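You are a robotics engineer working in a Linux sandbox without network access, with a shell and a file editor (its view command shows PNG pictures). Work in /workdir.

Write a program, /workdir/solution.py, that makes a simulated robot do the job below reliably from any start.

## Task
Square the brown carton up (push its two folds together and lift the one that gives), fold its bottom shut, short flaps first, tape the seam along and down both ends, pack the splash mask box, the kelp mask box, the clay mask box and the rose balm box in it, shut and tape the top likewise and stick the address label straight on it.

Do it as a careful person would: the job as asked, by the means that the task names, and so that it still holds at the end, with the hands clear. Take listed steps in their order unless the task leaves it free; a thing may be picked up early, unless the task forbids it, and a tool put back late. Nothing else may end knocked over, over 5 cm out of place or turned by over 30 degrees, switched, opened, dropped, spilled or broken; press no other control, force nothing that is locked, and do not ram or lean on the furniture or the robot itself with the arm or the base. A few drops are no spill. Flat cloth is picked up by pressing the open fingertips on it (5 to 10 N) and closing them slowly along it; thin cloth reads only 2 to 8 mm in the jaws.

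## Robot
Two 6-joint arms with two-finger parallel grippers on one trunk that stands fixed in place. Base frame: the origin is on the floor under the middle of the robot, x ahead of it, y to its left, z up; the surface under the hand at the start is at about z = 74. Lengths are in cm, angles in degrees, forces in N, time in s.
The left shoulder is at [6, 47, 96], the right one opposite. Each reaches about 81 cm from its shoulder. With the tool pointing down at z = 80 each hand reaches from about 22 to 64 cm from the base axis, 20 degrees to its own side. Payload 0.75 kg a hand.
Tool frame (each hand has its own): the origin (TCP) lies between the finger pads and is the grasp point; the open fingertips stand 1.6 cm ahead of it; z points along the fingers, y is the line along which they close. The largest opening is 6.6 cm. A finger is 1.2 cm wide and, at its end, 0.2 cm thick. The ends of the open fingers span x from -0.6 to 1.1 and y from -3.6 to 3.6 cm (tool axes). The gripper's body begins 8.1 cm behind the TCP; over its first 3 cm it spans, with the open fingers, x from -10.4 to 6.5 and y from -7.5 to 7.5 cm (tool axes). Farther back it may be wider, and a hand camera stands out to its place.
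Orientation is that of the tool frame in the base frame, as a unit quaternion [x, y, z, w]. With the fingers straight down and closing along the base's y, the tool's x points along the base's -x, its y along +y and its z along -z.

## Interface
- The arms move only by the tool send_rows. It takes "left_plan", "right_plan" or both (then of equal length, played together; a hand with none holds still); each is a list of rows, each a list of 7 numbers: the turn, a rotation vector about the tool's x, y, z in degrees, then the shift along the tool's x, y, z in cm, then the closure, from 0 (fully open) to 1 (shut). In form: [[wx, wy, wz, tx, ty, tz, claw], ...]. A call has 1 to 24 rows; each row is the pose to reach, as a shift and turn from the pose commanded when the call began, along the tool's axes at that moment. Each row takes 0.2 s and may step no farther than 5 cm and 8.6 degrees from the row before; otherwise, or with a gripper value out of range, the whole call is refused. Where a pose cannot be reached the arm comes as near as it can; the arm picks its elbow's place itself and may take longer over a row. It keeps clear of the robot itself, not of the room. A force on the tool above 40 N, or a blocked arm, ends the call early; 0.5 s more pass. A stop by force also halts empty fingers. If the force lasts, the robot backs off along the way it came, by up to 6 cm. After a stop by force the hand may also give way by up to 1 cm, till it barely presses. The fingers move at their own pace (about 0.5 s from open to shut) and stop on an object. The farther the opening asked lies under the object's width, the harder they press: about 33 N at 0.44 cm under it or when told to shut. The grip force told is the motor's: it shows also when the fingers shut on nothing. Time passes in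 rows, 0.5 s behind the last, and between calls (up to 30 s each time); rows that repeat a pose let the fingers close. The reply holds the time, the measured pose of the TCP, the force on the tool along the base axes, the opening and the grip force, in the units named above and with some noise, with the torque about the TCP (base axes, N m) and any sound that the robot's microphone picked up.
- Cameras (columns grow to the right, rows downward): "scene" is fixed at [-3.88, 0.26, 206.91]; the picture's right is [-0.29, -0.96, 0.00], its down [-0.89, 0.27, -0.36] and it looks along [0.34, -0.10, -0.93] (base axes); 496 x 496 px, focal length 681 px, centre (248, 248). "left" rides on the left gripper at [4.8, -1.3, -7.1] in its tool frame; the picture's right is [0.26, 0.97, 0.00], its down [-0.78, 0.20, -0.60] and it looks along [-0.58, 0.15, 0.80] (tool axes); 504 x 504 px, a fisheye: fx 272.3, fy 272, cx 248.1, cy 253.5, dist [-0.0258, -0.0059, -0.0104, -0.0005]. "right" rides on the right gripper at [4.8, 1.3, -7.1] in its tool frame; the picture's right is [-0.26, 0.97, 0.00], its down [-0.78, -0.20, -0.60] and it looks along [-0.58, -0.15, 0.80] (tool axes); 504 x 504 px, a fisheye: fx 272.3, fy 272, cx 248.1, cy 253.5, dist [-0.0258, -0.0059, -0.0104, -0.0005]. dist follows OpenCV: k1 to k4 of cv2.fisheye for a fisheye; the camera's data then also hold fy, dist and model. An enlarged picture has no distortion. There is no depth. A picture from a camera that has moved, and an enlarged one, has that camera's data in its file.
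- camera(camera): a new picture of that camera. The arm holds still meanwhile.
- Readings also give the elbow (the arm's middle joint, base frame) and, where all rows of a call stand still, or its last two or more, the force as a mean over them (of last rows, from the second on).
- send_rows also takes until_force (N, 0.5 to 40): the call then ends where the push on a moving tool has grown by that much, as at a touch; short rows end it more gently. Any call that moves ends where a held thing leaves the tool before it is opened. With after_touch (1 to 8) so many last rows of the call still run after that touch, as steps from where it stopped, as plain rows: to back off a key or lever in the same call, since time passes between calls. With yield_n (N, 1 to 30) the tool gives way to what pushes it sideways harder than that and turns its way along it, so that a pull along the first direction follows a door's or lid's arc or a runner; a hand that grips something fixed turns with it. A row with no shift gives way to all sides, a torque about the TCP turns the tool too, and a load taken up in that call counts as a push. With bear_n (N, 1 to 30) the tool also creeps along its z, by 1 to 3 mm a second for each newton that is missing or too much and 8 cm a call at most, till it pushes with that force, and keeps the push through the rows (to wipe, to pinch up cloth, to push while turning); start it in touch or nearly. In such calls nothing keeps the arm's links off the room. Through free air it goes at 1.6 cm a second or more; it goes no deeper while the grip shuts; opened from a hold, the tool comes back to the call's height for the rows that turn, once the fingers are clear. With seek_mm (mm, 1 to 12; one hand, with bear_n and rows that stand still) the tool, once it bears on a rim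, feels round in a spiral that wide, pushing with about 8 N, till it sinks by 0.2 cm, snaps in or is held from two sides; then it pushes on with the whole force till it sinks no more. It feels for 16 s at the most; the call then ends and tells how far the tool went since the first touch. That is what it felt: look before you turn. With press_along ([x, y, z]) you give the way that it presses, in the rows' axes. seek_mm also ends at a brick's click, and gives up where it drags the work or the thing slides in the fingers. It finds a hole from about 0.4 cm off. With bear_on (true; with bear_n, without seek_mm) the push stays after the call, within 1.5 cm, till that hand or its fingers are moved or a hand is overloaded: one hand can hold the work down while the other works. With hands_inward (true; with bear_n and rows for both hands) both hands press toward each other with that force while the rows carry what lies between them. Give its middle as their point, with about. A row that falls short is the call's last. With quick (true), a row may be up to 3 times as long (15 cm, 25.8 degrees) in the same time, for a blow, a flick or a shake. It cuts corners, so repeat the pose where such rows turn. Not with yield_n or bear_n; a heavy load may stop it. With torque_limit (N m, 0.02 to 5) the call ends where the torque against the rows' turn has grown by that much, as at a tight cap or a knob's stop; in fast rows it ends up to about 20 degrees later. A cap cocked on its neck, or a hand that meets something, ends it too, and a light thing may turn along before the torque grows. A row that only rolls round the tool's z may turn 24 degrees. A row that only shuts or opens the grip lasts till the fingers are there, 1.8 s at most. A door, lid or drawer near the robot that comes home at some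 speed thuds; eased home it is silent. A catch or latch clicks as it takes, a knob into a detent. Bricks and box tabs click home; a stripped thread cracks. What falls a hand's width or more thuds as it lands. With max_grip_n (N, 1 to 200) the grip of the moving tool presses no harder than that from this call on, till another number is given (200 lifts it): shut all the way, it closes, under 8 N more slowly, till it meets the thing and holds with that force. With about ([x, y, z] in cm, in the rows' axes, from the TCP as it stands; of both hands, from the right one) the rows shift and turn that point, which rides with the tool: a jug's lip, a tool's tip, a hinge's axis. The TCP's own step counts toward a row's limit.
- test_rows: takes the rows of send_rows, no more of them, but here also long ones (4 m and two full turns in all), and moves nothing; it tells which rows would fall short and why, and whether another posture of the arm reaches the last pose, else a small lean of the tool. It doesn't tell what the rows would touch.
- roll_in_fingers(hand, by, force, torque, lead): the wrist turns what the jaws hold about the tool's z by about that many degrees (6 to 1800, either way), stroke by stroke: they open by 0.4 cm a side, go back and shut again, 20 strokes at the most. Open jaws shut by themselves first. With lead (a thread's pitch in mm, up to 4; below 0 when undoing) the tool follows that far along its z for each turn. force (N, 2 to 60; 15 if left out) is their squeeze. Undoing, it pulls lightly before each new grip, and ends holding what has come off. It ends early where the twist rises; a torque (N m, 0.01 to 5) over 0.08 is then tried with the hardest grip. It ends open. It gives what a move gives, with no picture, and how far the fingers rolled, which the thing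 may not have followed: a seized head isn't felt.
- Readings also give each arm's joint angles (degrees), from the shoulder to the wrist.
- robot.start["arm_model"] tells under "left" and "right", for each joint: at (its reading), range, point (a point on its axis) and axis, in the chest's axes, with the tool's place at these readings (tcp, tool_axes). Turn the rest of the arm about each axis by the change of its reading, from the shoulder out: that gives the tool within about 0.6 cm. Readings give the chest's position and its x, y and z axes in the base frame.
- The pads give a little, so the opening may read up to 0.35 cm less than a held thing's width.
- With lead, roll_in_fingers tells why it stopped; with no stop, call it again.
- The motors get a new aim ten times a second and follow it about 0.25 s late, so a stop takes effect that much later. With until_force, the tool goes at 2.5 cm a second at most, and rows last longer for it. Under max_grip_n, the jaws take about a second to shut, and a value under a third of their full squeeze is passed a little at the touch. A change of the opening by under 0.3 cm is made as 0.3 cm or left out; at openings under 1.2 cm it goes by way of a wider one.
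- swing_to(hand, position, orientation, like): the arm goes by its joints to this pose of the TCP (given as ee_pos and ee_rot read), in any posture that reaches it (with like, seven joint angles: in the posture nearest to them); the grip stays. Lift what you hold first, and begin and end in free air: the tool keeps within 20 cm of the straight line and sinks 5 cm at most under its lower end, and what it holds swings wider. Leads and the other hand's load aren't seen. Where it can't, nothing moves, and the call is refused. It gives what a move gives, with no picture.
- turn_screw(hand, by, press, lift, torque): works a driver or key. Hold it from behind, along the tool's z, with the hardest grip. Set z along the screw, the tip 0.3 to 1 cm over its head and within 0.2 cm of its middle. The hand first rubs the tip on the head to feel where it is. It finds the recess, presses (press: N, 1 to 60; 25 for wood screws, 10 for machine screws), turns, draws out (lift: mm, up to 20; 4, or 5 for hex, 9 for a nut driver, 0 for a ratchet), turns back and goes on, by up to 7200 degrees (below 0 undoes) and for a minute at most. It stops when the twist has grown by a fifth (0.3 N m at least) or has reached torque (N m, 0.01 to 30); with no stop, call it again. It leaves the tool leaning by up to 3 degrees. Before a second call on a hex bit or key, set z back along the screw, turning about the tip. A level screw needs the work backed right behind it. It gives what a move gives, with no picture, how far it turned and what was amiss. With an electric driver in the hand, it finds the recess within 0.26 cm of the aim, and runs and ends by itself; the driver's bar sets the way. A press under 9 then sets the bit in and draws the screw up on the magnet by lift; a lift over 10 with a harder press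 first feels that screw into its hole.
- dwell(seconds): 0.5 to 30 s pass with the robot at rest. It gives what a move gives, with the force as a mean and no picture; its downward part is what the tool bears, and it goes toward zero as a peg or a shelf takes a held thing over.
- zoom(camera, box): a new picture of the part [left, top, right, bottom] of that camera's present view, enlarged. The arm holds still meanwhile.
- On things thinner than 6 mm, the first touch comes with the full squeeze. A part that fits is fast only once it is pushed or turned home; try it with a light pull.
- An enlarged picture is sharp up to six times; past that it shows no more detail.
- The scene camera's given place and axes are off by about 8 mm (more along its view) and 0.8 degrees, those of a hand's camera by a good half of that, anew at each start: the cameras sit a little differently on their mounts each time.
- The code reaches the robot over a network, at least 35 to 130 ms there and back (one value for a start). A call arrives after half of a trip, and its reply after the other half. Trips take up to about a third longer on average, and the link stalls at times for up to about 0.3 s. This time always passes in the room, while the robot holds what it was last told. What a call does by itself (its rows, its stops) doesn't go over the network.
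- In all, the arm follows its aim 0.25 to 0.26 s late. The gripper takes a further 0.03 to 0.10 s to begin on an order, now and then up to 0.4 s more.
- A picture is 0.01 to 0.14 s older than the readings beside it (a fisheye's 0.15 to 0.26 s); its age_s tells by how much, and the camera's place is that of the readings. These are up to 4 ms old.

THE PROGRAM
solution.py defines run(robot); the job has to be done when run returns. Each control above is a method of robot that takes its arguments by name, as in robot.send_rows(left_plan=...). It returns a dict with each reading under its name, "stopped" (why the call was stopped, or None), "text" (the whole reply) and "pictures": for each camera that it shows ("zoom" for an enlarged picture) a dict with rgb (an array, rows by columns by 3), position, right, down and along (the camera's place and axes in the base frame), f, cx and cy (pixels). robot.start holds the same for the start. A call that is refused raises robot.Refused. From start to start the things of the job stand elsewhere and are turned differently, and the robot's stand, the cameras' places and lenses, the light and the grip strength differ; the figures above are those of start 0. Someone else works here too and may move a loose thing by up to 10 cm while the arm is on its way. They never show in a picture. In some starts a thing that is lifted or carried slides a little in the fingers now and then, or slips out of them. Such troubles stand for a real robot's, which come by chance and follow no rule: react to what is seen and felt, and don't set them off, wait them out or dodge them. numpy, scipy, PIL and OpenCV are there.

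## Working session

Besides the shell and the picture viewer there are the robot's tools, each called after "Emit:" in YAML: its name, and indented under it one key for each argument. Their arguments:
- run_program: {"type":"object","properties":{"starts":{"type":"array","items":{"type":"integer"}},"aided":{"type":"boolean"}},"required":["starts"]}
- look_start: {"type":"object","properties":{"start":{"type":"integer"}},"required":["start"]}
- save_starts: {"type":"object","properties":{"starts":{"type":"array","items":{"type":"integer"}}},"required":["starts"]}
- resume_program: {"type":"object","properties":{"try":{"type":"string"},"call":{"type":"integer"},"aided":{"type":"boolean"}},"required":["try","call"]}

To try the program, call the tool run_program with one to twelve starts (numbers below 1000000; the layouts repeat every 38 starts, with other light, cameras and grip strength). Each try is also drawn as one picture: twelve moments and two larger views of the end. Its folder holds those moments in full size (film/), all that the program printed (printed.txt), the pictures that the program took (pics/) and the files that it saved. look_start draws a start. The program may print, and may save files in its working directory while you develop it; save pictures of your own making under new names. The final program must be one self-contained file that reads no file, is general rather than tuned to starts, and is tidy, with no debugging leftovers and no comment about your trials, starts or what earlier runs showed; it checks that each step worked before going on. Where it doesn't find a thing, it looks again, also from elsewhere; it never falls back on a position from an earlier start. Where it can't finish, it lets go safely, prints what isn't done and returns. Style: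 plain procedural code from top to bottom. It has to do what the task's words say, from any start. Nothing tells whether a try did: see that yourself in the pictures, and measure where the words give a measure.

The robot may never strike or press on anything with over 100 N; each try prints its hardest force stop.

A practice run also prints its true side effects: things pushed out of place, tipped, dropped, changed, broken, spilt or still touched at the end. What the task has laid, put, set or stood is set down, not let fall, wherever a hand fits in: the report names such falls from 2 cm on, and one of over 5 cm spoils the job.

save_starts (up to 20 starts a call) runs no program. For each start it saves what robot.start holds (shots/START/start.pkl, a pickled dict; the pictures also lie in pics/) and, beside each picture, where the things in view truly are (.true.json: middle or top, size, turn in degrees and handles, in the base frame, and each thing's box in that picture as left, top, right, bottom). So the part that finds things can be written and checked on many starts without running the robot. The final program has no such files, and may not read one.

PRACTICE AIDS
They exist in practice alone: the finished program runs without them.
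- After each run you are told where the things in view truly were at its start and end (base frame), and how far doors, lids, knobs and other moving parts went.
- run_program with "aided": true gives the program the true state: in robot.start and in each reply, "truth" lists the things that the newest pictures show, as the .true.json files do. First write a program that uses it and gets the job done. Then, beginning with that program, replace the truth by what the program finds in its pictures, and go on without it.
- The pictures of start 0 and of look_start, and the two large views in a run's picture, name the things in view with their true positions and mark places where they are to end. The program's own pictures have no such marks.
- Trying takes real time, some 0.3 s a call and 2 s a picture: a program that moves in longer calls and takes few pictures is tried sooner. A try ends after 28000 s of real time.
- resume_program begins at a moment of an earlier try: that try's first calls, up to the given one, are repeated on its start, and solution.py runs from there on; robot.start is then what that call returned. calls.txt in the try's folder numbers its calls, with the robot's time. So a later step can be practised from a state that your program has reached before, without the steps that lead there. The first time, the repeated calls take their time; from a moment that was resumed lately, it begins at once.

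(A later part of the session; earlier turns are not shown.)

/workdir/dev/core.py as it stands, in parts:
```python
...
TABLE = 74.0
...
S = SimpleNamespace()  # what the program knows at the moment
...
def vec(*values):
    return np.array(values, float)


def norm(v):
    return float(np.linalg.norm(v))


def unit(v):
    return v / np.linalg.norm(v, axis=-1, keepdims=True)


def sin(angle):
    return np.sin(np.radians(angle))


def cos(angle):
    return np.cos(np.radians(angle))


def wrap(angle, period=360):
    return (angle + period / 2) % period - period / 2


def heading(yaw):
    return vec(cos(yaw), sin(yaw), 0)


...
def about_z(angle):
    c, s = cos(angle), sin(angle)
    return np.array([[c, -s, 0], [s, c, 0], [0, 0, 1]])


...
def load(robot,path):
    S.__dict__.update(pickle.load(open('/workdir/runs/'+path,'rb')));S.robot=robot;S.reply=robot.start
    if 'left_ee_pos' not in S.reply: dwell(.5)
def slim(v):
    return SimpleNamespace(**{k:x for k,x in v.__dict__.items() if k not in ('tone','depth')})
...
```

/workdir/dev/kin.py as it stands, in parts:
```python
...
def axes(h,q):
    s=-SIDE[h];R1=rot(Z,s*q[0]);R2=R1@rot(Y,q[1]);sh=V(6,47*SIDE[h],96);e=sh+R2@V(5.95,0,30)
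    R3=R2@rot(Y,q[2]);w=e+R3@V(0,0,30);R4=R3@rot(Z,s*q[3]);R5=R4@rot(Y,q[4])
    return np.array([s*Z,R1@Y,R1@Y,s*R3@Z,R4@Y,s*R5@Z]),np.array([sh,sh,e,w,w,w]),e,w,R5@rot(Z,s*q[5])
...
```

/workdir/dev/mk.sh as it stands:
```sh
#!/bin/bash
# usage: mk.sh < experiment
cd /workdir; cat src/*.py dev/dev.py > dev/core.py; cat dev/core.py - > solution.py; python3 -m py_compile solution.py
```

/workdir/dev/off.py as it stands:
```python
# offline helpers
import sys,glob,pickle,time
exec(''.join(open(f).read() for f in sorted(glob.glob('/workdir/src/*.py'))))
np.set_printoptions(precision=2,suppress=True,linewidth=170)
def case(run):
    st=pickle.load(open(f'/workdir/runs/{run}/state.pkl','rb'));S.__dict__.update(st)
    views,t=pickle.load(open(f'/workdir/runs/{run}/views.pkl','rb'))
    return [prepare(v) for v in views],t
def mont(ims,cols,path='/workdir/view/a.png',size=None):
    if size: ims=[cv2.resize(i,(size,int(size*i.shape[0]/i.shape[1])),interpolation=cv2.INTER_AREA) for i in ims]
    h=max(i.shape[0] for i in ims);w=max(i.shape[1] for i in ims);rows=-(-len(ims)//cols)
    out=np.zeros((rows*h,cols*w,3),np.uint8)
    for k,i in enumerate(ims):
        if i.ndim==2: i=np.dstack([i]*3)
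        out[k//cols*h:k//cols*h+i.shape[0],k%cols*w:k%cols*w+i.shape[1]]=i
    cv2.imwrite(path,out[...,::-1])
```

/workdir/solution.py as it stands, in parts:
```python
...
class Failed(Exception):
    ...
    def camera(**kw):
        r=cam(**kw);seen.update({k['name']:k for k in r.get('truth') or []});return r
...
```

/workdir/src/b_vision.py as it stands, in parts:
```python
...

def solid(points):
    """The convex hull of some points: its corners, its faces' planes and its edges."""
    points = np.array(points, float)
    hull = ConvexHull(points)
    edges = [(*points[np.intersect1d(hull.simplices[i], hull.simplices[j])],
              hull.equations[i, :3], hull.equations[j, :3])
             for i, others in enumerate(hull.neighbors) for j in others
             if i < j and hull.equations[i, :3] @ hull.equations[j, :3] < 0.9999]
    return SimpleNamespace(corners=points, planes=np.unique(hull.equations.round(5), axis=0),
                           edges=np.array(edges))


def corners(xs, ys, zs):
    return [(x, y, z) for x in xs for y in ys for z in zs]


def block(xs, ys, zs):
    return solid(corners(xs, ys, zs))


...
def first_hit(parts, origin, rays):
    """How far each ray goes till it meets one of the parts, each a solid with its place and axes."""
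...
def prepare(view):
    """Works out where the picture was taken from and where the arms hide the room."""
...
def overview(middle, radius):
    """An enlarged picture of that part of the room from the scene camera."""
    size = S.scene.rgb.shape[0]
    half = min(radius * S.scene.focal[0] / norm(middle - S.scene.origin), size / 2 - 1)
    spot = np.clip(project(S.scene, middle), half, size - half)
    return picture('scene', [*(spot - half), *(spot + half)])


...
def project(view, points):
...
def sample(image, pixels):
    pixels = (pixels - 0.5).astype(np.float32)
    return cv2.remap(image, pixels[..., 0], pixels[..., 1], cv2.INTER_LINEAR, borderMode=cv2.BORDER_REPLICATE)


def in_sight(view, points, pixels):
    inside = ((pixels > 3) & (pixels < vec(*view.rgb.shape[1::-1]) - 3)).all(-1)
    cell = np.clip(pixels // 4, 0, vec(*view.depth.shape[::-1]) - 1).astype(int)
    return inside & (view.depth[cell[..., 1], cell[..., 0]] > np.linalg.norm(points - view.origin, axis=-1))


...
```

View /workdir/view/a.png

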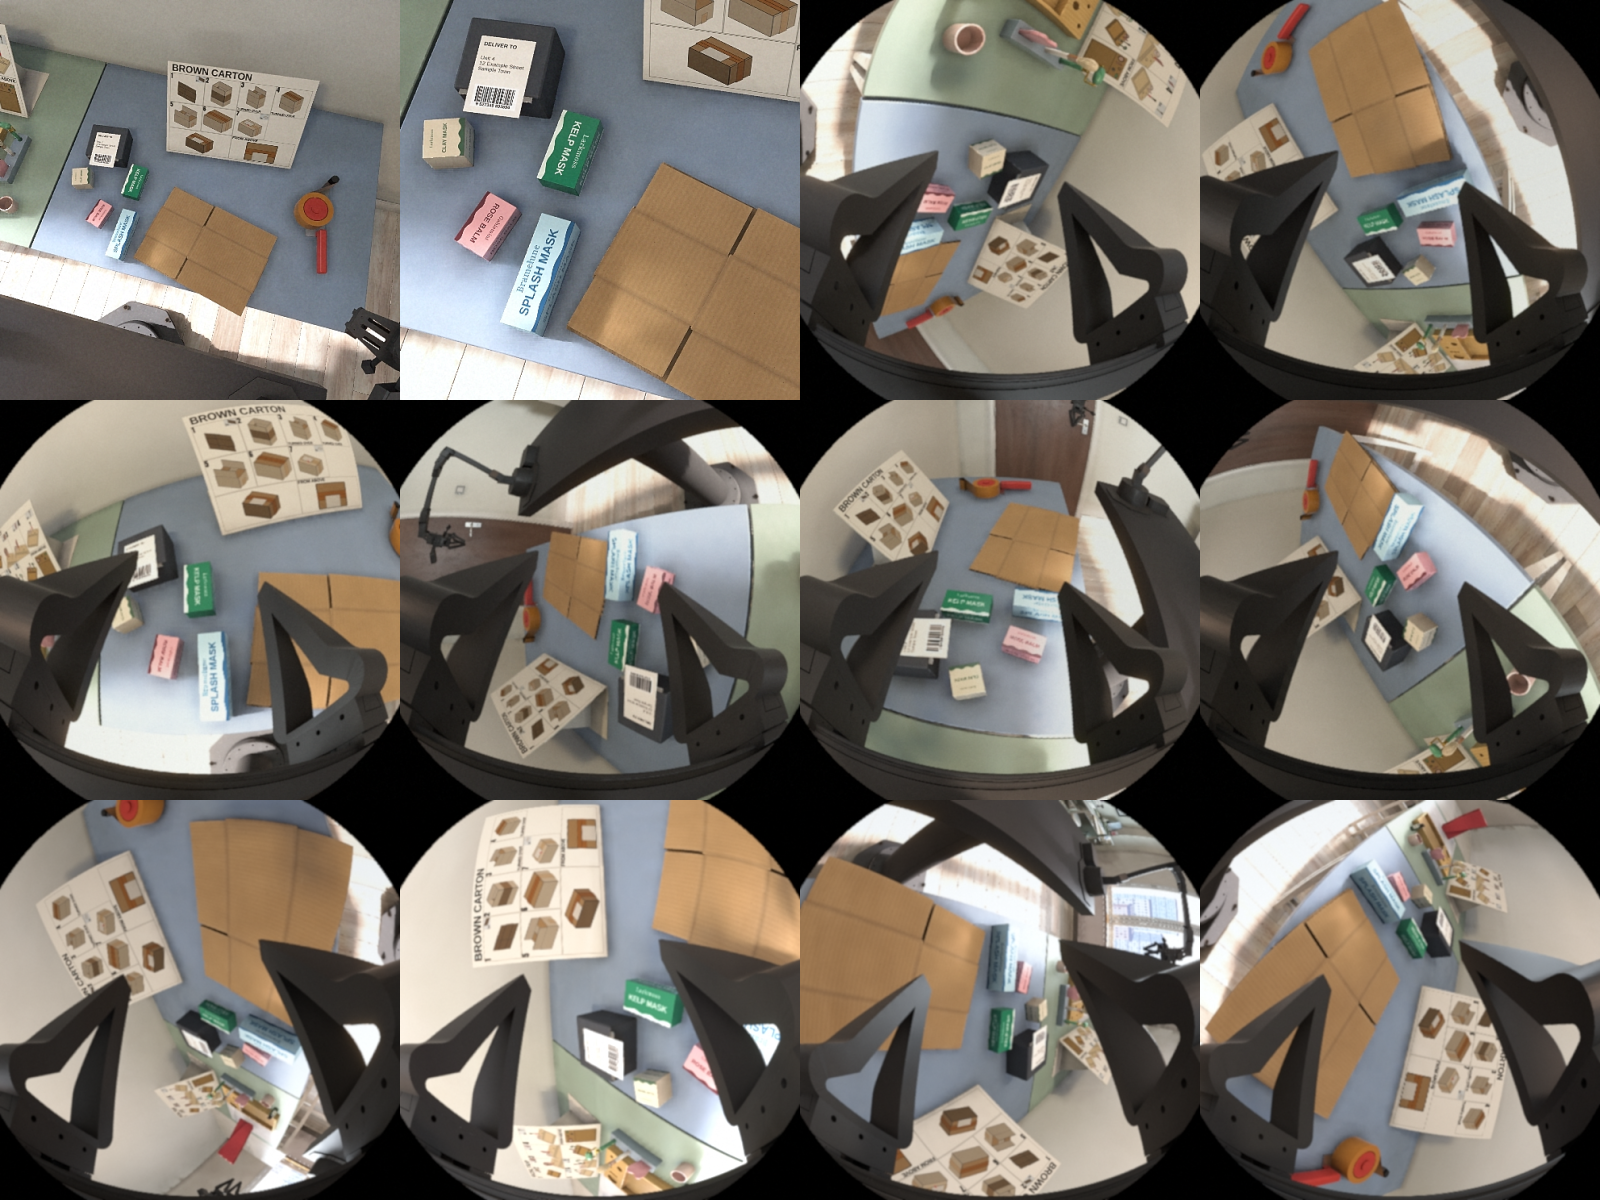

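```bash
cd /workdir && python3 - <<'E'
import re
s=open('src/b_vision.py').read()
old=s[s.index('def solid(points)'):s.index('def corners')]
new='''def solid(points):
    """The convex hull of some points: its corners, its faces' planes and short pieces of its edges,
    each with its middle, half its length and the normals of its two faces."""
    points = np.array(points, float)
    hull, pieces = ConvexHull(points), []
    for i, others in enumerate(hull.neighbors):
        for j in others:
            faces = hull.equations[[i, j], :3]
            if i < j and faces[0] @ faces[1] < 0.9999:
                a, b = points[np.intersect1d(hull.simplices[i], hull.simplices[j])]
                n = round(norm(b - a) / 2.4 + 0.1)
                pieces += [(a + (b - a) * (k + 0.5) / n, (b - a) / 2 / n, *faces) for k in range(n)]
    return SimpleNamespace(corners=points, planes=np.unique(hull.equations.round(5), axis=0),
                           pieces=np.array(pieces).reshape(-1, 4, 3))


'''
s=s.replace(old,new)
open('src/b_vision.py','w').write(s)
E
cat > src/c_fit.py <<'E'


# ---------------------------------------------------------------- fitting shapes to pictures

def outline(parts):
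    pieces = [shape.pieces @ axes.T for shape, _, axes in parts]
    for own, (_, place, _) in zip(pieces, parts):
        own[:, 0] += place
    return np.concatenate(pieces)


def facing(view, pieces, parts):
    """Which pieces of edges the parts themselves leave open to the camera."""
    middle, _, a, b = pieces.swapaxes(0, 1)
    back = view.origin - middle
    one, other = (a * back).sum(1) > 0, (b * back).sum(1) > 0
    return np.where((a * b).sum(1) < 0.8, one | other, one ^ other) \
        & (first_hit(parts, view.origin, -unit(back)) > np.linalg.norm(back, axis=1) - 0.3)


def edges_near(view, pieces, shifts):
    """The picture's edges beside each piece: how far off (pixels) and how clear they are, how far
    each of the shifts moves the piece across itself, and how exact a match can be."""
    line = project(view, pieces[:, :1] + pieces[:, 1:2] * np.linspace(-0.8, 0.8, 7)[:, None])
    across = unit(line[:, -1] - line[:, 0] + 1e-9)[:, ::-1] * vec(1, -1)
    effect = ((project(view, pieces[:, 0] + 0.01 * shifts) - line[:, 3]) * across).sum(-1).T / 0.01
    exact = np.hypot(0.7, 0.08 * view.focal[0] / np.linalg.norm(pieces[:, 0] - view.origin, axis=1))
    span = 2.5 * np.linalg.norm(effect, axis=1) + 3 * exact
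    offsets = np.arange(-2 - int(min(span.max(), 70)), 3 + int(min(span.max(), 70)))
    pixels = line[:, None] + across[:, None, None] * offsets[:, None, None]
    tone = sample(view.tone, pixels.reshape(len(line), -1, 2)).reshape(len(line), -1, 7, 3)
    steps = np.sort(tone[:, 2:] - tone[:, :-2], axis=2)[:, :, 2:5].mean(2)
    slope = np.linalg.norm(steps, axis=-1)
    before, at, after = slope[:, :-2], slope[:, 1:-1], slope[:, 2:]
    peak = (at > before) & (at >= after) & (at > 0.025) & (np.abs(offsets[2:-2]) < span[:, None])
    where = offsets[2:-2] + (after - before) / np.maximum(4 * at - 2 * before - 2 * after, 1e-6) * peak
    clear = peak * at / (at + 0.06)
    best = np.argsort(-clear, axis=1)[:, :5]
    return np.take_along_axis(where, best, 1), np.take_along_axis(clear, best, 1), effect, exact


def sightings(model, x, spread, views, around):
    parts = model(x)
    pieces = outline(parts)
    shifts = np.array([outline(model(x + 0.01 * d))[:, 0] - pieces[:, 0] for d in np.diag(spread)]) / 0.01
    found = []
    for view in views:
        ends = project(view, pieces[:, :1] + pieces[:, 1:2] * vec(-1, 0, 1)[:, None])
        keep = np.flatnonzero(in_sight(view, pieces[:, 0], ends[:, 1])
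                              & (np.linalg.norm(ends[:, 2] - ends[:, 0], axis=1) > 5))
        keep = keep[facing(view, pieces[keep], parts + list(around))]
        if len(keep):
            found.append(edges_near(view, pieces[keep], shifts[:, keep]))
    return [np.concatenate(column) for column in zip(*found)]


def fit(model, x, spread, views, around=(), scales=(1, 0.35, 0.1)):
    """Moves a model's parameters, by about their spread at most, till its edges lie on those of the
    pictures. Returns them and how well the pictures bear them out, from 0 to 1."""
    x, spread, chance = np.array(x, float), np.array(spread, float), np.random.default_rng(0)
    gone, support = np.zeros(len(x)), 0.0
    for scale in scales:
        seen = sightings(model, x, spread * scale, views, around)
        if not seen:
            return x, 0.0
        where, clear, effect, exact = seen
        blur = np.hypot(exact, 0.25 * np.linalg.norm(effect, axis=1))

        def matches(step, tolerance):
            return clear * np.exp(-0.5 * (((step @ effect.T)[..., None] - where) / tolerance[:, None]) ** 2)

        trials = np.vstack([np.zeros(len(x)), chance.normal(size=(300, len(x)))])
        step = trials[np.argmax(matches(trials, blur).max(2).sum(1) - 0.5 * ((gone + trials * scale) ** 2).sum(1))]
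        for share in (1, 1, 0.6, 0.3, 0.1, 0):
            tolerance = exact + share * (blur - exact)
            match = matches(step, tolerance)
            aim = where[np.arange(len(where)), match.argmax(1)]
            weighed = effect.T * match.max(1) / tolerance ** 2
            step = np.linalg.solve(weighed @ effect + scale ** 2 * np.eye(len(x)), weighed @ aim - scale * gone)
        x, gone = x + step * scale * spread, gone + step * scale
        support = matches(step, 1.3 * exact).max(1).sum() / (len(where) + 4)
    return x, float(support)


def edge_maps(view, grain):
    """How clear a straight edge lies near each pixel, for twelve directions; grain is in pixels."""
    shrink = max(1.0, grain / 3)
    tone = cv2.resize(view.tone, None, fx=1 / shrink, fy=1 / shrink, interpolation=cv2.INTER_AREA)
    dx, dy = cv2.Sobel(tone, -1, 1, 0) / 4, cv2.Sobel(tone, -1, 0, 1) / 4
    maps = []
    for angle in np.arange(12) * 15:
        stroke = np.zeros((9, 9), np.float32)
        for t in np.linspace(-4, 4, 17):
            stroke[round(4 + t * sin(angle)), round(4 + t * cos(angle))] += 1 / 17
        across, along = (np.linalg.norm(cv2.filter2D(dx * a + dy * b, -1, stroke), axis=-1)
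                         for a, b in ((sin(angle), -cos(angle)), (cos(angle), sin(angle))))
        slope = np.maximum(across - 2 * along, 0).astype(np.float32)
        clear = cv2.GaussianBlur(slope / (slope + 0.06), (0, 0), 0.8)
        maps.append(clear - 0.7 * cv2.GaussianBlur(clear, (0, 0), 5))
    return np.array(maps), shrink


def search(model, middle, radius, yaws, views, count=6):
    """The likeliest places and turns, within the radius, of a model with the parameters x, y and yaw."""
    ticks = np.arange(-radius, radius + 0.1, 0.6)
    grid = np.stack(np.meshgrid(ticks, ticks, [0.0], indexing='ij'), -1).reshape(-1, 1, 3)
    total, number = np.zeros((2, len(yaws), len(grid)))
    for view in views:
        maps, shrink = edge_maps(view, 0.7 * view.focal[0] / norm(vec(*middle[:2], TABLE) - view.origin))
        for k, yaw in enumerate(yaws):
            parts = model(vec(*middle[:2], yaw))
            pieces = outline(parts)
            pieces = pieces[facing(view, pieces, parts)]
            pieces = pieces[::1 + len(pieces) // 50]
            points = grid + pieces[:, 0]
            pixels = project(view, points)
            way = project(view, pieces[:, 0] + pieces[:, 1]) - project(view, pieces[:, 0])
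            direction = np.round(np.degrees(np.arctan2(way[:, 1], way[:, 0])) / 15).astype(int) % 12
            seen = in_sight(view, points, pixels)
            cell = np.clip(pixels / shrink, 0, vec(*maps.shape[:0:-1]) - 1).astype(int)
            total[k] += (maps[direction, cell[..., 1], cell[..., 0]] * seen).sum(1)
            number[k] += seen.sum(1)
    score, found = total / (number + 0.3 * number.max() + 1), []
    for _ in range(count):
        k, i = np.unravel_index(score.argmax(), score.shape)
        found.append(vec(*(middle[:2] + grid[i, 0, :2]), yaws[k]))
        score[np.ix_(np.abs(wrap(yaws - yaws[k], 180)) < 25, np.linalg.norm(grid[:, 0] - grid[i], axis=1) < 2)] = -1
    return found
E
cat >> dev/off.py <<'E'
def draw(view,parts,around=(),k=2,crop=True,col=(255,0,255)):
    im=cv2.resize(view.rgb,None,fx=k,fy=k,interpolation=cv2.INTER_CUBIC);P=outline(parts)
    ok=facing(view,P,list(parts)+list(around))&in_sight(view,P[:,0],project(view,P[:,0]))
    a=project(view,P[:,0]-.5*P[:,1])*k-.5;b=project(view,P[:,0]+.5*P[:,1])*k-.5
    for p,q in zip(a[ok],b[ok]): cv2.line(im,tuple((p*8).astype(int)),tuple((q*8).astype(int)),col,1,cv2.LINE_AA,3)
    if crop and ok.any():
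        lo=a[ok].min(0);hi=a[ok].max(0);c=(lo+hi)/2;h=(hi-lo).max()/2*1.15+8
        M=np.array([[1,0,h-c[0]],[0,1,h-c[1]]]);im=cv2.warpAffine(im,M.round(),(int(2*h),)*2)
    return im
RUNS=['068_start%d'%s for s in (9,12,17,19,36,20,29,24)]
E
cat > /tmp/t1.py <<'E'
exec(open('dev/off.py').read())
B={'splash mask box':(15,4.7,4.7),'kelp mask box':(10.5,5.5,3.6),'clay mask box':(5.6,5.6,4.6),'rose balm box':(7.8,4.8,3.2),'label feeder':(12,11.8,7.5)}
for run in RUNS:
    v,t=case(run)
    for n,sz in B.items():
        sh=block(*[(-a/2,a/2) for a in sz]);m=lambda x:[(sh,vec(x[0],x[1],TABLE+sz[2]/2),about_z(x[2]))]
        T=vec(*t[n]['centre'][:2],t[n]['yaw']);t0=time.time()
        c=search(m,vec(50,10),30,np.arange(0,180,7.5),v[:2]);t1=time.time()
        r=[fit(m,x,(.5,.5,5),v[:2]+v[2::3],scales=(1,.2)) for x in c]
        per=90 if n[0] in 'cl' else 180
        good=[norm(x[:2]-T[:2])<.8 and abs(wrap(x[2]-T[2],per))<5 for x,s in r]
        k=int(np.argmax([s for x,s in r]));e=r[k][0]-T;e[2]=wrap(e[2],per)
        print(run[9:],n[:4],e,' '.join(f"{s:.2f}{'*'*g}" for (x,s),g in zip(r,good)),f'{t1-t0:.1f} {time.time()-t1:.1f}')
E
python3 /tmp/t1.py
```

```text
Traceback (most recent call last):
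  File "/tmp/t1.py", line 13, in <module>
    print(run[9:],n[:4],e,' '.join(f"{s:.2f}{'*'*g}" for (x,s),g in zip(r,good)),f'{t1-t0:.1f} {time.time()-t1:.1f}')
                          ~~~~~~~~^^^^^^^^^^^^^^^^^^^^^^^^^^^^^^^^^^^^^^^^^^^^^^
  File "/tmp/t1.py", line 13, in <genexpr>
    print(run[9:],n[:4],e,' '.join(f"{s:.2f}{'*'*g}" for (x,s),g in zip(r,good)),f'{t1-t0:.1f} {time.time()-t1:.1f}')
                                             ~~~^~
TypeError: can't multiply sequence by non-int of type 'numpy.bool'
```

```bash
cd /workdir && sed -i "s/{'\*'\*g}/{'*'*int(g)}/" /tmp/t1.py && python3 /tmp/t1.py
```

```text
9 spla [-0.26 -0.14  0.32] 0.67* 0.32 0.31 0.31 0.24 0.32 2.2 0.1
9 kelp [-0.26  0.01  0.54] 0.63* 0.28 0.42 0.30 0.27 0.22 1.8 0.1
9 clay [-0.34 -0.11 -0.29] 0.67* 0.67* 0.33 0.33 0.42 0.42 1.5 0.1
9 rose [-0.36 -0.1  -0.33] 0.66* 0.57 0.33 0.24 0.48 0.50 1.5 0.1
9 labe [-0.6  -0.04  0.79] 0.43 0.57* 0.56* 0.41 0.30 0.19 2.6 0.1
12 spla [-0.07  0.87  1.27] 0.26 0.25 0.33 0.22 0.59 0.24 2.1 0.1
12 kelp [-0.17  1.33  2.03] 0.59 0.31 0.25 0.26 0.31 0.34 1.8 0.1
12 clay [-0.59  1.18  1.23] 0.60 0.60 0.30 0.30 0.36 0.36 1.5 0.1
12 rose [11.35 -6.52 14.63] 0.31 0.54 0.64 0.31 0.31 0.37 1.5 0.1
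12 labe [-1.45  1.28  2.34] 0.43 0.43 0.27 0.39 0.26 0.39 2.6 0.1
17 spla [-0.56 -0.13  0.39] 0.37 0.29 0.60* 0.31 0.32 0.31 2.0 0.1
17 kelp [-0.7  -0.04 -0.34] 0.28 0.34 0.31 0.29 0.53* 0.24 1.7 0.1
17 clay [-0.62 -0.06  0.08] 0.54* 0.54* 0.31 0.31 0.29 0.29 1.4 0.1
17 rose [ 11.02  -1.17 -52.77] 0.32 0.23 0.29 0.36 0.37 0.27 1.4 0.1
17 labe [-1.25 -0.03  0.1 ] 0.43 0.40* 0.24 0.24 0.34 0.30 2.4 0.1
19 spla [-0.17  0.11  0.18] 0.69* 0.35 0.40 0.21 0.43 0.36 2.0 0.1
19 kelp [-0.34  0.3   0.75] 0.64* 0.36 0.25 0.43 0.15 0.40 1.8 0.1
19 clay [-0.24  0.14  0.22] 0.63* 0.63* 0.36 0.36 0.41 0.41 1.6 0.1
19 rose [ 28.94 -13.89 -80.64] 0.58 0.25 0.26 0.31 0.43 0.28 1.5 0.1
19 labe [0.63 0.12 0.15] 0.48* 0.21 0.20 0.29 0.35 0.37 2.5 0.1
36 spla [-0.06 -0.05  0.53] 0.68* 0.23 0.31 0.23 0.21 0.25 2.0 0.1
36 kelp [-0.22  0.12  0.97] 0.69* 0.33 0.32 0.46 0.30 0.46 1.8 0.1
36 clay [-0.07  0.11  0.55] 0.65* 0.65* 0.46 0.46 0.44 0.44 1.4 0.1
36 rose [ 10.36   0.89 -46.3 ] 0.54 0.50 0.38 0.54 0.45 0.25 1.5 0.1
36 labe [-0.5   0.26  0.36] 0.50* 0.49* 0.38 0.30 0.31 0.28 2.6 0.1
20 spla [-0.04  0.02  0.3 ] 0.71* 0.35 0.40 0.36 0.35 0.36 1.9 0.1
20 kelp [-0.06  0.07  0.35] 0.69* 0.43 0.28 0.28 0.29 0.31 1.7 0.1
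20 clay [-0.12 -0.01  0.82] 0.71* 0.71* 0.45 0.45 0.43 0.43 1.4 0.1
20 rose [-0.09  0.04 -0.15] 0.65* 0.45 0.49 0.28 0.35 0.35 1.4 0.1
20 labe [0.96 0.33 0.86] 0.24 0.25 0.29 0.52 0.50 0.29 2.3 0.1
29 spla [-0.21  0.06  0.19] 0.66* 0.20 0.23 0.19 0.22 0.19 2.1 0.1
29 kelp [ -5.12  24.32 -70.06] 0.32 0.21 0.19 0.21 0.20 0.19 1.7 0.1
29 clay [-0.2   0.04 -0.79] 0.64* 0.64* 0.24 0.24 0.33 0.33 1.5 0.1
29 rose [-0.22  0.04 -0.77] 0.35 0.65* 0.26 0.48 0.26 0.47 1.4 0.1
29 labe [-0.4   0.05 -0.5 ] 0.57* 0.27 0.32 0.59* 0.23 0.33 2.4 0.1
24 spla [-0.12 -0.18 -0.06] 0.25 0.59* 0.28 0.41 0.16 0.33 2.0 0.1
24 kelp [-0.16 -0.37 -0.97] 0.62* 0.29 0.26 0.20 0.36 0.29 1.7 0.1
24 clay [ 18.17 -16.22  32.79] 0.25 0.25 0.31 0.31 0.34 0.34 1.4 0.1
24 rose [-0.02 -0.02  0.16] 0.31 0.29 0.28 0.19 0.62* 0.27 1.4 0.1
24 labe [-0.61 -0.35 -0.11] 0.46* 0.45* 0.20 0.20 0.19 0.38 2.3 0.1
```

```bash
cd /workdir && cat > /tmp/t2.py <<'E'
exec(open('dev/off.py').read())
B={'splash mask box':(15,4.7,4.7),'kelp mask box':(10.5,5.5,3.6),'clay mask box':(5.6,5.6,4.6),'rose balm box':(7.8,4.8,3.2)}
ims=[]
for run in RUNS:
    v,t=case(run);A=[];Bt=[];zs=[];sup=[]
    for n,sz in B.items():
        sh=block(*[(-a/2,a/2) for a in sz]);m=lambda x:[(sh,vec(x[0],x[1],TABLE+sz[2]/2+x[3]),about_z(x[2]))]
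        T=vec(*t[n]['centre'][:2],t[n]['yaw'],0)
        x,s=fit(m,T,(.8,.8,3,.3),v);A.append(x);Bt.append(T);sup.append(s)
    A=np.array(A);Bt=np.array(Bt);a=A[:,0]+1j*A[:,1];b=Bt[:,0]+1j*Bt[:,1]
    r=np.sum((a-a.mean())*np.conj(b-b.mean()));sc=abs(r)/np.sum(abs(b-b.mean())**2);r/=abs(r)
    print(run[9:],'rot',np.degrees(np.angle(r)).round(2),'scale',sc.round(4),'shift',np.round(a.mean()-r*b.mean(),2),'res',abs(a-a.mean()-r*(b-b.mean())),'z',A[:,3],'sup',np.array(sup))
    ims.append(v[1].rgb)
mont(ims,4,size=400)
import pickle
for s in (12,17): 
    st=pickle.load(open(f'shots/{s}/start.pkl','rb'));print(st['chest position'],st['chest axes'],[k for k in st])
E
python3 /tmp/t2.py
```

```text
9 rot 0.3 scale 1.0023 shift (-0.29-0.3j) res [0.04 0.05 0.03 0.04] z [-0.11 -0.16 -0.06 -0.04] sup [0.68 0.71 0.68 0.66]
12 rot 1.52 scale 1.005 shift (0.08-0.16j) res [0.12 0.05 0.09 0.02] z [-0.05 -0.43 -0.39 -0.39] sup [0.57 0.63 0.63 0.67]
17 rot 0.23 scale 0.9994 shift (-0.52-0.15j) res [0.01 0.01 0.02 0.01] z [-0.32 -0.46 -0.31 -0.29] sup [0.63 0.65 0.65 0.64]
19 rot 0.3 scale 1.0 shift (-0.13+0.01j) res [0.01 0.01 0.03 0.04] z [-0.13 -0.24 -0.07 -0.16] sup [0.68 0.71 0.65 0.65]
36 rot 0.46 scale 1.0037 shift (-0.06-0.2j) res [0.05 0.05 0.04 0.04] z [-0.23 -0.2  -0.13 -0.11] sup [0.74 0.72 0.67 0.67]
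20 rot 0.14 scale 0.9993 shift (-0.03-0.08j) res [0.02 0.02 0.05 0.02] z [-0.07 -0.07  0.01 -0.11] sup [0.7  0.71 0.71 0.68]
29 rot -0.01 scale 1.0018 shift (-0.2+0.05j) res [0.03 0.06 0.02 0.03] z [0.01 0.11 0.05 0.03] sup [0.68 0.66 0.7  0.7 ]
24 rot -0.47 scale 1.001 shift (-0.18+0.23j) res [0.04 0.04 0.04 0.04] z [-0.29 -0.35 -0.37 -0.21] sup [0.67 0.71 0.7  0.68]
[0.01, 0.02, 96.0] [[1.0, 0.0, 0.0], [0.0, 1.0, 0.0], [0.0, 0.0, 1.0]] ['stopped', 'text', 't', 'left_ee_pos', 'left_ee_rot', 'left_contact_force', 'left_torque', 'left_width', 'left_finger_force', 'left_joint angles', 'left_elbow', 'right_ee_pos', 'right_ee_rot', 'right_contact_force', 'right_torque', 'right_width', 'right_finger_force', 'right_joint angles', 'right_elbow', 'chest position', 'chest axes', 'pictures', 'arm_model']
[0.0, -0.02, 96.0] [[1.0, 0.0, 0.0], [0.0, 1.0, 0.0], [0.0, 0.0, 1.0]] ['stopped', 'text', 't', 'left_ee_pos', 'left_ee_rot', 'left_contact_force', 'left_torque', 'left_width', 'left_finger_force', 'left_joint angles', 'left_elbow', 'right_ee_pos', 'right_ee_rot', 'right_contact_force', 'right_torque', 'right_width', 'right_finger_force', 'right_joint angles', 'right_elbow', 'chest position', 'chest axes', 'pictures', 'arm_model']
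```

View /workdir/view/a.png

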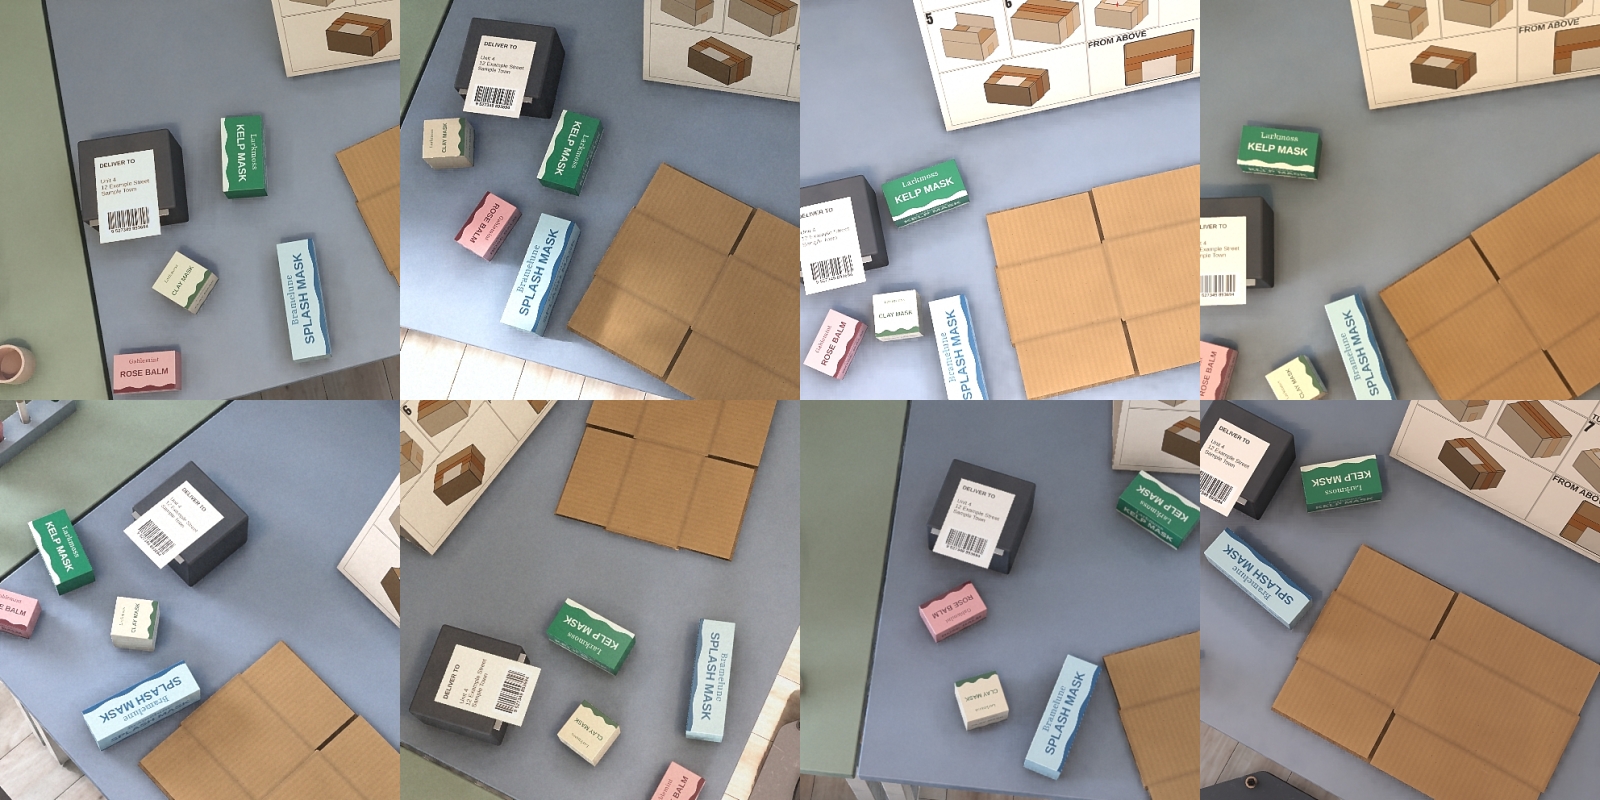

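```bash
cd /workdir && cat > /tmp/t3.py <<'E'
exec(open('dev/off.py').read())
B={'splash mask box':(15,4.7,4.7),'kelp mask box':(10.5,5.5,3.6),'clay mask box':(5.6,5.6,4.6),'rose balm box':(7.8,4.8,3.2)}
src=open('src/c_fit.py').read()
cases=[case(r)+(dict(S.__dict__),) for r in RUNS]
G={}
for i,(v,t,st) in enumerate(cases):
    for n,sz in B.items():
        sh=block(*[(-a/2,a/2) for a in sz]);m=lambda x,sh=sh,sz=sz:[(sh,vec(x[0],x[1],TABLE+sz[2]/2),about_z(x[2]))]
        G[i,n]=m,fit(m,vec(*t[n]['centre'][:2],t[n]['yaw']),(.8,.8,3),v)[0]
        p,a=m(G[i,n][1])[0][1:];g=np.array([p+a@(vec(i_,j,.5)*sz) for i_ in np.linspace(-.4,.4,9) for j in np.linspace(-.4,.4,9)])
        c=np.median(sample(v[0].tone,project(v[0],g[None]))[0],0)
        g=np.array([(x,y,74) for x in range(33,62,2) for y in range(-60,14,2)],float);tb=np.median(sample(v[0].tone,project(v[0],g[None]))[0],0)
        print(n[:4],np.round([c[0]-c[1],c[2]-c[1]],2),np.round([c[0]-c[1]-tb[0]+tb[1],c[2]-c[1]-tb[2]+tb[1]],2),end=' | ')
    print()
for rep in [('(0, 0), 0.8)','(0, 0), 0.8)'),('(0, 0), 0.8)','(0, 0), 1.3)'),('across - 2 * along','across - along'),('slope + 0.06','slope + 0.03'),('slope + 0.06','slope + 0.12'),('0.7 * cv2','0.3 * cv2'),('0.7 * cv2','1.0 * cv2')]:
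    exec(src.replace(*rep));out=[]
    for i,(v,t,st) in enumerate(cases):
        for n in list(B)[1:]:
            m,T=G[i,n];per=90 if n[0]=='c' else 180
            c=search(m,vec(48,10),27,np.arange(0,per,9),v[:1],20)
            out.append(next((k for k,x in enumerate(c) if norm(x[:2]-T[:2])<1 and abs(wrap(x[2]-T[2],per))<10),99))
    print(rep[1],out)
E
python3 /tmp/t3.py
```

```text
spla [-0.07  0.02] [-0.2   0.15] | kelp [-0.55 -0.27] [-0.68 -0.15] | clay [-0.03 -0.06] [-0.16  0.07] | rose [ 0.11 -0.03] [-0.02  0.1 ] | 
spla [-0.13  0.04] [-0.3   0.13] | kelp [-0.58 -0.23] [-0.75 -0.13] | clay [ 0.07 -0.12] [-0.11 -0.03] | rose [ 0.28 -0.  ] [0.11 0.09] | 
spla [-0.03  0.01] [-0.06  0.18] | kelp [-0.54 -0.22] [-0.58 -0.05] | clay [-0. -0.] [-0.04  0.17] | rose [0.01 0.  ] [-0.02  0.17] | 
spla [-0.02 -0.  ] [-0.12  0.16] | kelp [-0.41 -0.28] [-0.51 -0.13] | clay [ 0.   -0.01] [-0.1   0.15] | rose [ 0.05 -0.07] [-0.05  0.09] | 
spla [-0.12  0.06] [-0.24  0.26] | kelp [-0.58 -0.18] [-0.69  0.02] | clay [ 0.05 -0.08] [-0.06  0.12] | rose [0.25 0.03] [0.13 0.23] | 
spla [-0.04 -0.01] [-0.14  0.1 ] | kelp [-0.38 -0.21] [-0.48 -0.1 ] | clay [ 0.05 -0.13] [-0.06 -0.02] | rose [ 0.19 -0.05] [0.09 0.07] | 
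spla [-0.09  0.05] [-0.13  0.05] | kelp [-0.42 -0.17] [-0.46 -0.16] | clay [ 0.02 -0.07] [-0.02 -0.06] | rose [0.26 0.02] [0.21 0.02] | 
spla [-0.08  0.03] [-0.24  0.26] | kelp [-0.44 -0.26] [-0.61 -0.03] | clay [ 0.06 -0.11] [-0.1   0.12] | rose [ 0.23 -0.01] [0.07 0.22] | 
(0, 0), 0.8) [0, 0, 0, 0, 0, 0, 13, 0, 99, 1, 0, 8, 0, 0, 1, 0, 0, 0, 99, 0, 1, 0, 0, 0]
(0, 0), 1.3) [0, 0, 0, 0, 0, 1, 7, 0, 99, 0, 0, 10, 0, 0, 2, 0, 0, 0, 99, 0, 1, 1, 0, 0]
across - along [0, 0, 0, 0, 0, 0, 2, 0, 99, 0, 0, 9, 0, 0, 0, 2, 0, 0, 99, 0, 0, 0, 0, 0]
slope + 0.03 [0, 0, 0, 0, 0, 0, 10, 0, 99, 1, 0, 6, 0, 0, 0, 0, 0, 0, 99, 0, 1, 0, 0, 0]
slope + 0.12 [0, 0, 0, 0, 0, 0, 15, 0, 99, 1, 0, 14, 0, 0, 1, 0, 0, 0, 99, 0, 1, 1, 0, 0]
0.3 * cv2 [0, 0, 0, 0, 0, 0, 1, 0, 99, 0, 0, 5, 0, 0, 1, 0, 0, 0, 99, 0, 1, 0, 0, 0]
1.0 * cv2 [0, 0, 0, 0, 0, 1, 99, 0, 99, 1, 0, 14, 0, 0, 1, 3, 0, 0, 99, 0, 1, 1, 0, 0]
```

```bash
cd /workdir && sed -i 's/across - 2 \* along/across - along/; s/(0, 0), 0.8)/(0, 0), 1.0)/; s/0.7 \* cv2.Gauss/0.4 * cv2.Gauss/' src/c_fit.py && cat > /tmp/t4.py <<'E'
exec(open('dev/off.py').read())
UB=block((-.5,.5),(-.5,.5),(-.5,.5))
def scaled(size,ref):
    s=block(*[(-a/2,a/2) for a in ref]);k=vec(*size)/vec(*ref)
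    P=s.pieces.copy();P[:,:2]*=k;pl=s.planes.copy();pl[:,3]*=np.abs(pl[:,:3])@k
    return SimpleNamespace(corners=s.corners*k,planes=pl,pieces=P)
def flat(x):
    px,py,yaw,z,th,wl,ws,fl,fs,ll,ls=x
    M=about_z(yaw);u,v,n=M.T;side=14.9*(u*cos(th)+n*sin(th));c0=vec(px,py,TABLE+z+.37)-11*u
    c=[c0,c0+22*u,c0+22*u+side,c0+side];parts=[]
    for k in range(4):
        a,b=c[k],c[(k+1)%4];al=unit(b-a);out=np.cross(al,v)*-1;mid=(a+b)/2+.185*out;A=np.column_stack([al,v,-out]);lg=k%2==0
        h=5.55 if lg else 5.2
        parts.append((scaled((wl if lg else ws,2*h,.37),(22 if lg else 15,11,.37)),mid,A))
        for s in (1,-1): L=ll if lg else ls;parts.append((scaled((fl if lg else fs,L,.37),(22 if lg else 15,7.5,.37)),mid+s*v*(h+L/2),A))
    return parts
ims=[]
for run in RUNS:
    v,t=case(run);T=t['brown carton']
    x=vec(*T['centre'][:2],T['yaw'],0,2,22,14.9,21.6,14.2,7.5,7.5)
    x,s=fit(flat,x,[.8,.8,2,.3]+[1e-3]*7,v)
    x,s=fit(flat,x,[.1,.1,.3,.2,.4]+[.3]*6,v,scales=(1,.3))
    print(x,s)
    if run in RUNS[5:8:2]: ims.append(draw(v[1],flat(x),k=2,crop=False))
mont(ims,2,size=900)
E
python3 /tmp/t4.py
```

```text
[ 45.24 -33.28 -78.85  -0.22   1.57  22.48  15.24  21.72  14.44   7.36   7.68] 0.576751951555556
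[  48.15  -13.72 -101.98   -0.37    1.76   21.86   15.16   21.37   14.29    7.64    7.52] 0.5013494969748225
[ 40.81  -8.3  -89.98  -0.44   1.02  22.45  15.21  22.04  14.64   7.7    7.67] 0.5273296860066415
[ 34.89  -9.07 -65.54  -0.19   2.12  21.99  15.21  21.41  14.34   7.27   7.21] 0.5568973175991985
[ 46.55 -23.21 -89.43  -0.22   2.05  21.66  15.27  21.36  14.37   7.89   7.64] 0.5395180012726067
[ 54.56 -19.58 -80.27  -0.19   2.87  21.87  15.42  21.38  14.28   7.92   7.45] 0.5569532088435766
[ 38.54 -29.79 -68.61   0.11   2.3   21.95  15.17  21.37  14.41   7.29   7.89] 0.561488930049991
[ 46.21  -3.51 -90.35  -0.28   2.49  22.12  15.17  21.36  14.29   7.89   7.73] 0.5565954919413101
```

View /workdir/view/a.png

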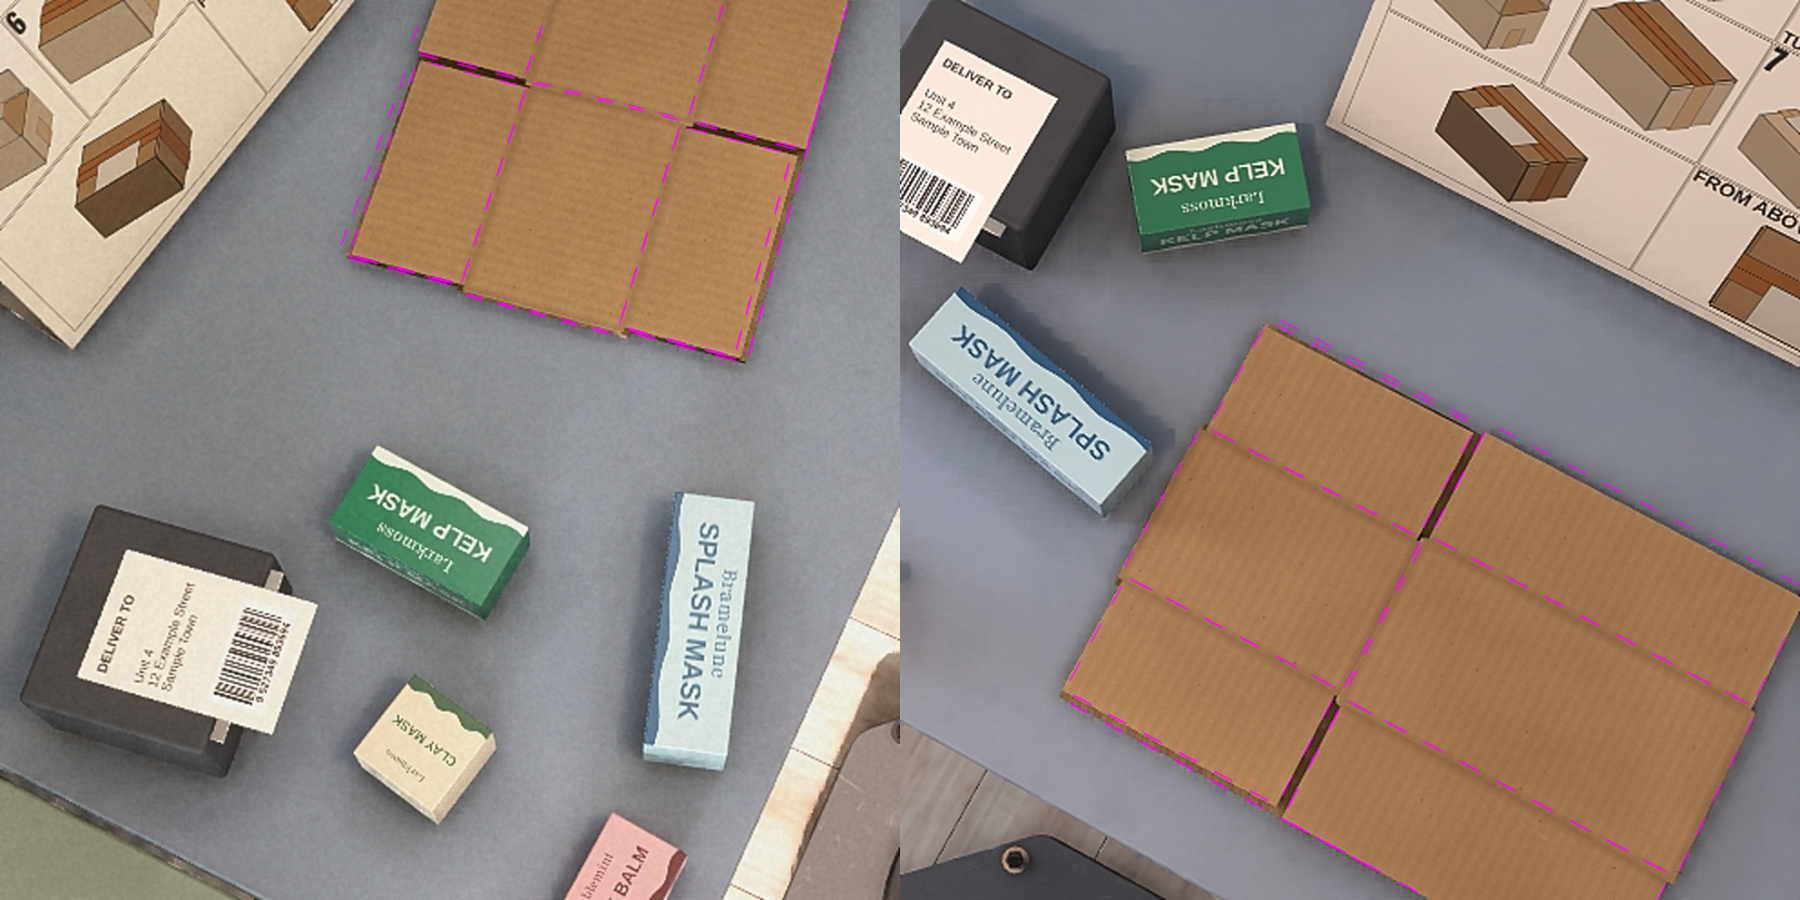

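```bash
cd /workdir && dev/mk.sh <<'E'
def run(robot):
    import os
    s=os.getcwd().split('_start')[1].split('/')[0]
    load(robot,f'068_start{s}/state.pkl')
    t=pickle.load(open(f'/workdir/runs/068_start{s}/views.pkl','rb'))[1]
    v=[overview(vec(48,y,TABLE),30) for y in (20,-20,-58)]+[overview(vec(*t['red tape gun']['centre']),18),overview(vec(*t['address label']['centre']),11)]
    pickle.dump([slim(x) for x in v],open(f'/workdir/runs/068_start{s}/tiles.pkl','wb'))
    pickle.dump([slim(x) for x in v],open(f'tiles.pkl','wb'))
E
```

```text
(no output)
```

Emit:
resume_program:
  try: "068_start17"
  call: 78

```text
start 17: the program ran to its end; ended at 113 s after 5 calls; force stops 0; side effects: none; picture: runs/069_start17/film.png
truly, at the start (base frame, cm): brown carton middle [41.2, -8.3, 74.2], turned -90.0 degrees; splash mask box middle [35.7, 9.8, 76.3], turned 0.0 degrees; brown carton inside top [36.2, -8.3, 81.8], turned -90.0 degrees; kelp mask box middle [58.6, 9.8, 75.8], turned -82.0 degrees; clay mask box middle [42.7, 16.5, 76.3], turned -96.0 degrees; rose balm box middle [41.0, 25.3, 75.6], turned -36.0 degrees; address label middle [52.7, 22.8, 81.5], turned -90.0 degrees; brown carton back wall middle [41.2, -23.2, 75.1], turned to 178.0 degrees (shut 90.0, open 0.0); brown carton back bottom flap middle [31.8, -23.2, 75.1], turned to 0.0 degrees (shut 90.0, open 0.0); brown carton front bottom flap middle [31.8, -8.3, 74.2], turned to 0.0 degrees (shut 90.0, open 0.0); brown carton back top flap middle [50.6, -23.2, 75.1], turned to 0.0 degrees (shut 90.0, open 0.0); brown carton left wall middle [41.2, -4.7, 74.8], turned to 2.0 degrees (shut 90.0, open 0.0); brown carton left bottom flap middle [32.2, -4.7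, 74.8], turned to 0.0 degrees (shut 90.0, open 0.0); brown carton front top flap middle [50.6, -8.3, 74.2], turned to 0.0 degrees (shut 90.0, open 0.0); brown carton left top flap middle [50.2, -4.7, 74.8], turned to 0.0 degrees (shut 90.0, open 0.0); label feeder middle [55.3, 22.7, 77.7], turned -90.0 degrees
truly, at the end (base frame, cm): brown carton middle [41.2, -8.3, 74.2], turned -90.0 degrees; splash mask box middle [35.7, 9.8, 76.3], turned 0.0 degrees; brown carton inside top [36.2, -8.3, 81.8], turned -90.0 degrees; kelp mask box middle [58.6, 9.8, 75.8], turned -82.0 degrees; clay mask box middle [42.7, 16.5, 76.3], turned -96.0 degrees; rose balm box middle [41.0, 25.3, 75.6], turned -36.0 degrees; address label middle [52.7, 22.8, 81.5], turned -90.0 degrees; pink massage stone middle [43.2, 51.8, 78.5], turned -90.0 degrees; kelp oil vial middle [29.7, 54.2, 76.8], turned -90.0 degrees; small pink bowl middle [33.2, 46.7, 75.8], turned -90.0 degrees; jade face roller middle [55.1, 51.8, 80.8], turned -90.0 degrees; red tape gun middle [43.6, -49.4, 76.9], turned 10.0 degrees; drying stand middle [48.7, 51.7, 75.5], turned -90.0 degrees; bamboo tray middle [42.7, 70.2, 75.5], turned -90.0 degrees
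truly, parts that move: brown carton back wall turns from 90 (shut) to 0 (open) degrees: 178 at the start, 178 to 178 on the way, 178 at the end; brown carton back bottom flap turns from 90 (shut) to 0 (open) degrees: 0 at the start, 0 to 0 on the way, 0 at the end; brown carton front bottom flap turns from 90 (shut) to 0 (open) degrees: 0 at the start, 0 to 0 on the way, 0 at the end; brown carton back top flap turns from 90 (shut) to 0 (open) degrees: 0 at the start, 0 to 0 on the way, 0 at the end; brown carton left wall turns from 90 (shut) to 0 (open) degrees: 2 at the start, 2 to 2 on the way, 2 at the end; brown carton left bottom flap turns from 90 (shut) to 0 (open) degrees: 0 at the start, 0 to 0 on the way, 0 at the end; brown carton front top flap turns from 90 (shut) to 0 (open) degrees: 0 at the start, 0 to 0 on the way, 0 at the end; brown carton left top flap turns from 90 (shut) to 0 (open) degrees: 0 at the start, 0 to 0 on the way, 0 at the end
```

```bash
cd /workdir && cat > /tmp/t5.py <<'E'
exec(open('dev/off.py').read())
v,t=case('068_start17');w=[prepare(x) for x in pickle.load(open('runs/069_start17/tiles.pkl','rb'))]
def ortho(view,O,A,B,ra,rb,s=25):
    a=np.arange(ra[0],ra[1],1/s);b=np.arange(rb[1],rb[0],-1/s)
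    im=np.ascontiguousarray(sample(view.rgb,project(view,O+a[None,:,None]*A+b[:,None,None]*B)))
    for k in range(int(np.ceil(ra[0])),int(ra[1])+1):
        x=int((k-ra[0])*s);cv2.line(im,(x,0),(x,8 if k%5 else im.shape[0]),(255,255,0),1)
        if k%5==0: cv2.putText(im,str(k),(x+2,20),0,.4,(255,255,0))
    for k in range(int(np.ceil(rb[0])),int(rb[1])+1):
        y=int((rb[1]-k)*s);cv2.line(im,(0,y),(8 if k%5 else im.shape[1],y),(255,255,0),1)
        if k%5==0: cv2.putText(im,str(k),(10,y-2),0,.4,(255,255,0))
    return im
g=t['red tape gun'];A=heading(g['yaw']+.23);O=vec(*g['centre'])+vec(-.32,0,-.3)
l=t['address label'];L=heading(l['yaw']+.23);P=vec(*l['centre'])+vec(-.6,0.05,-.3)
best=sorted(v[2:],key=lambda x:norm(x.origin-O)+100*(not in_sight(x,O[None],project(x,O[None]))[0]))[:2]
ims=[ortho(w[3],O+Z*1.0,A,np.cross(Z,A),(-17,17),(-8,8)),ortho(w[4],P,np.cross(Z,L),-L,(-8,11),(-8,8))]
for b in best:
    c=project(b,O);ims.append(cv2.warpAffine(b.rgb,np.array([[4,0,425-4*c[0]],[0,4,200-4*c[1]]]),(850,400),flags=cv2.INTER_CUBIC))
mont(ims,2)
E
python3 /tmp/t5.py
```

```text
(no output)
```

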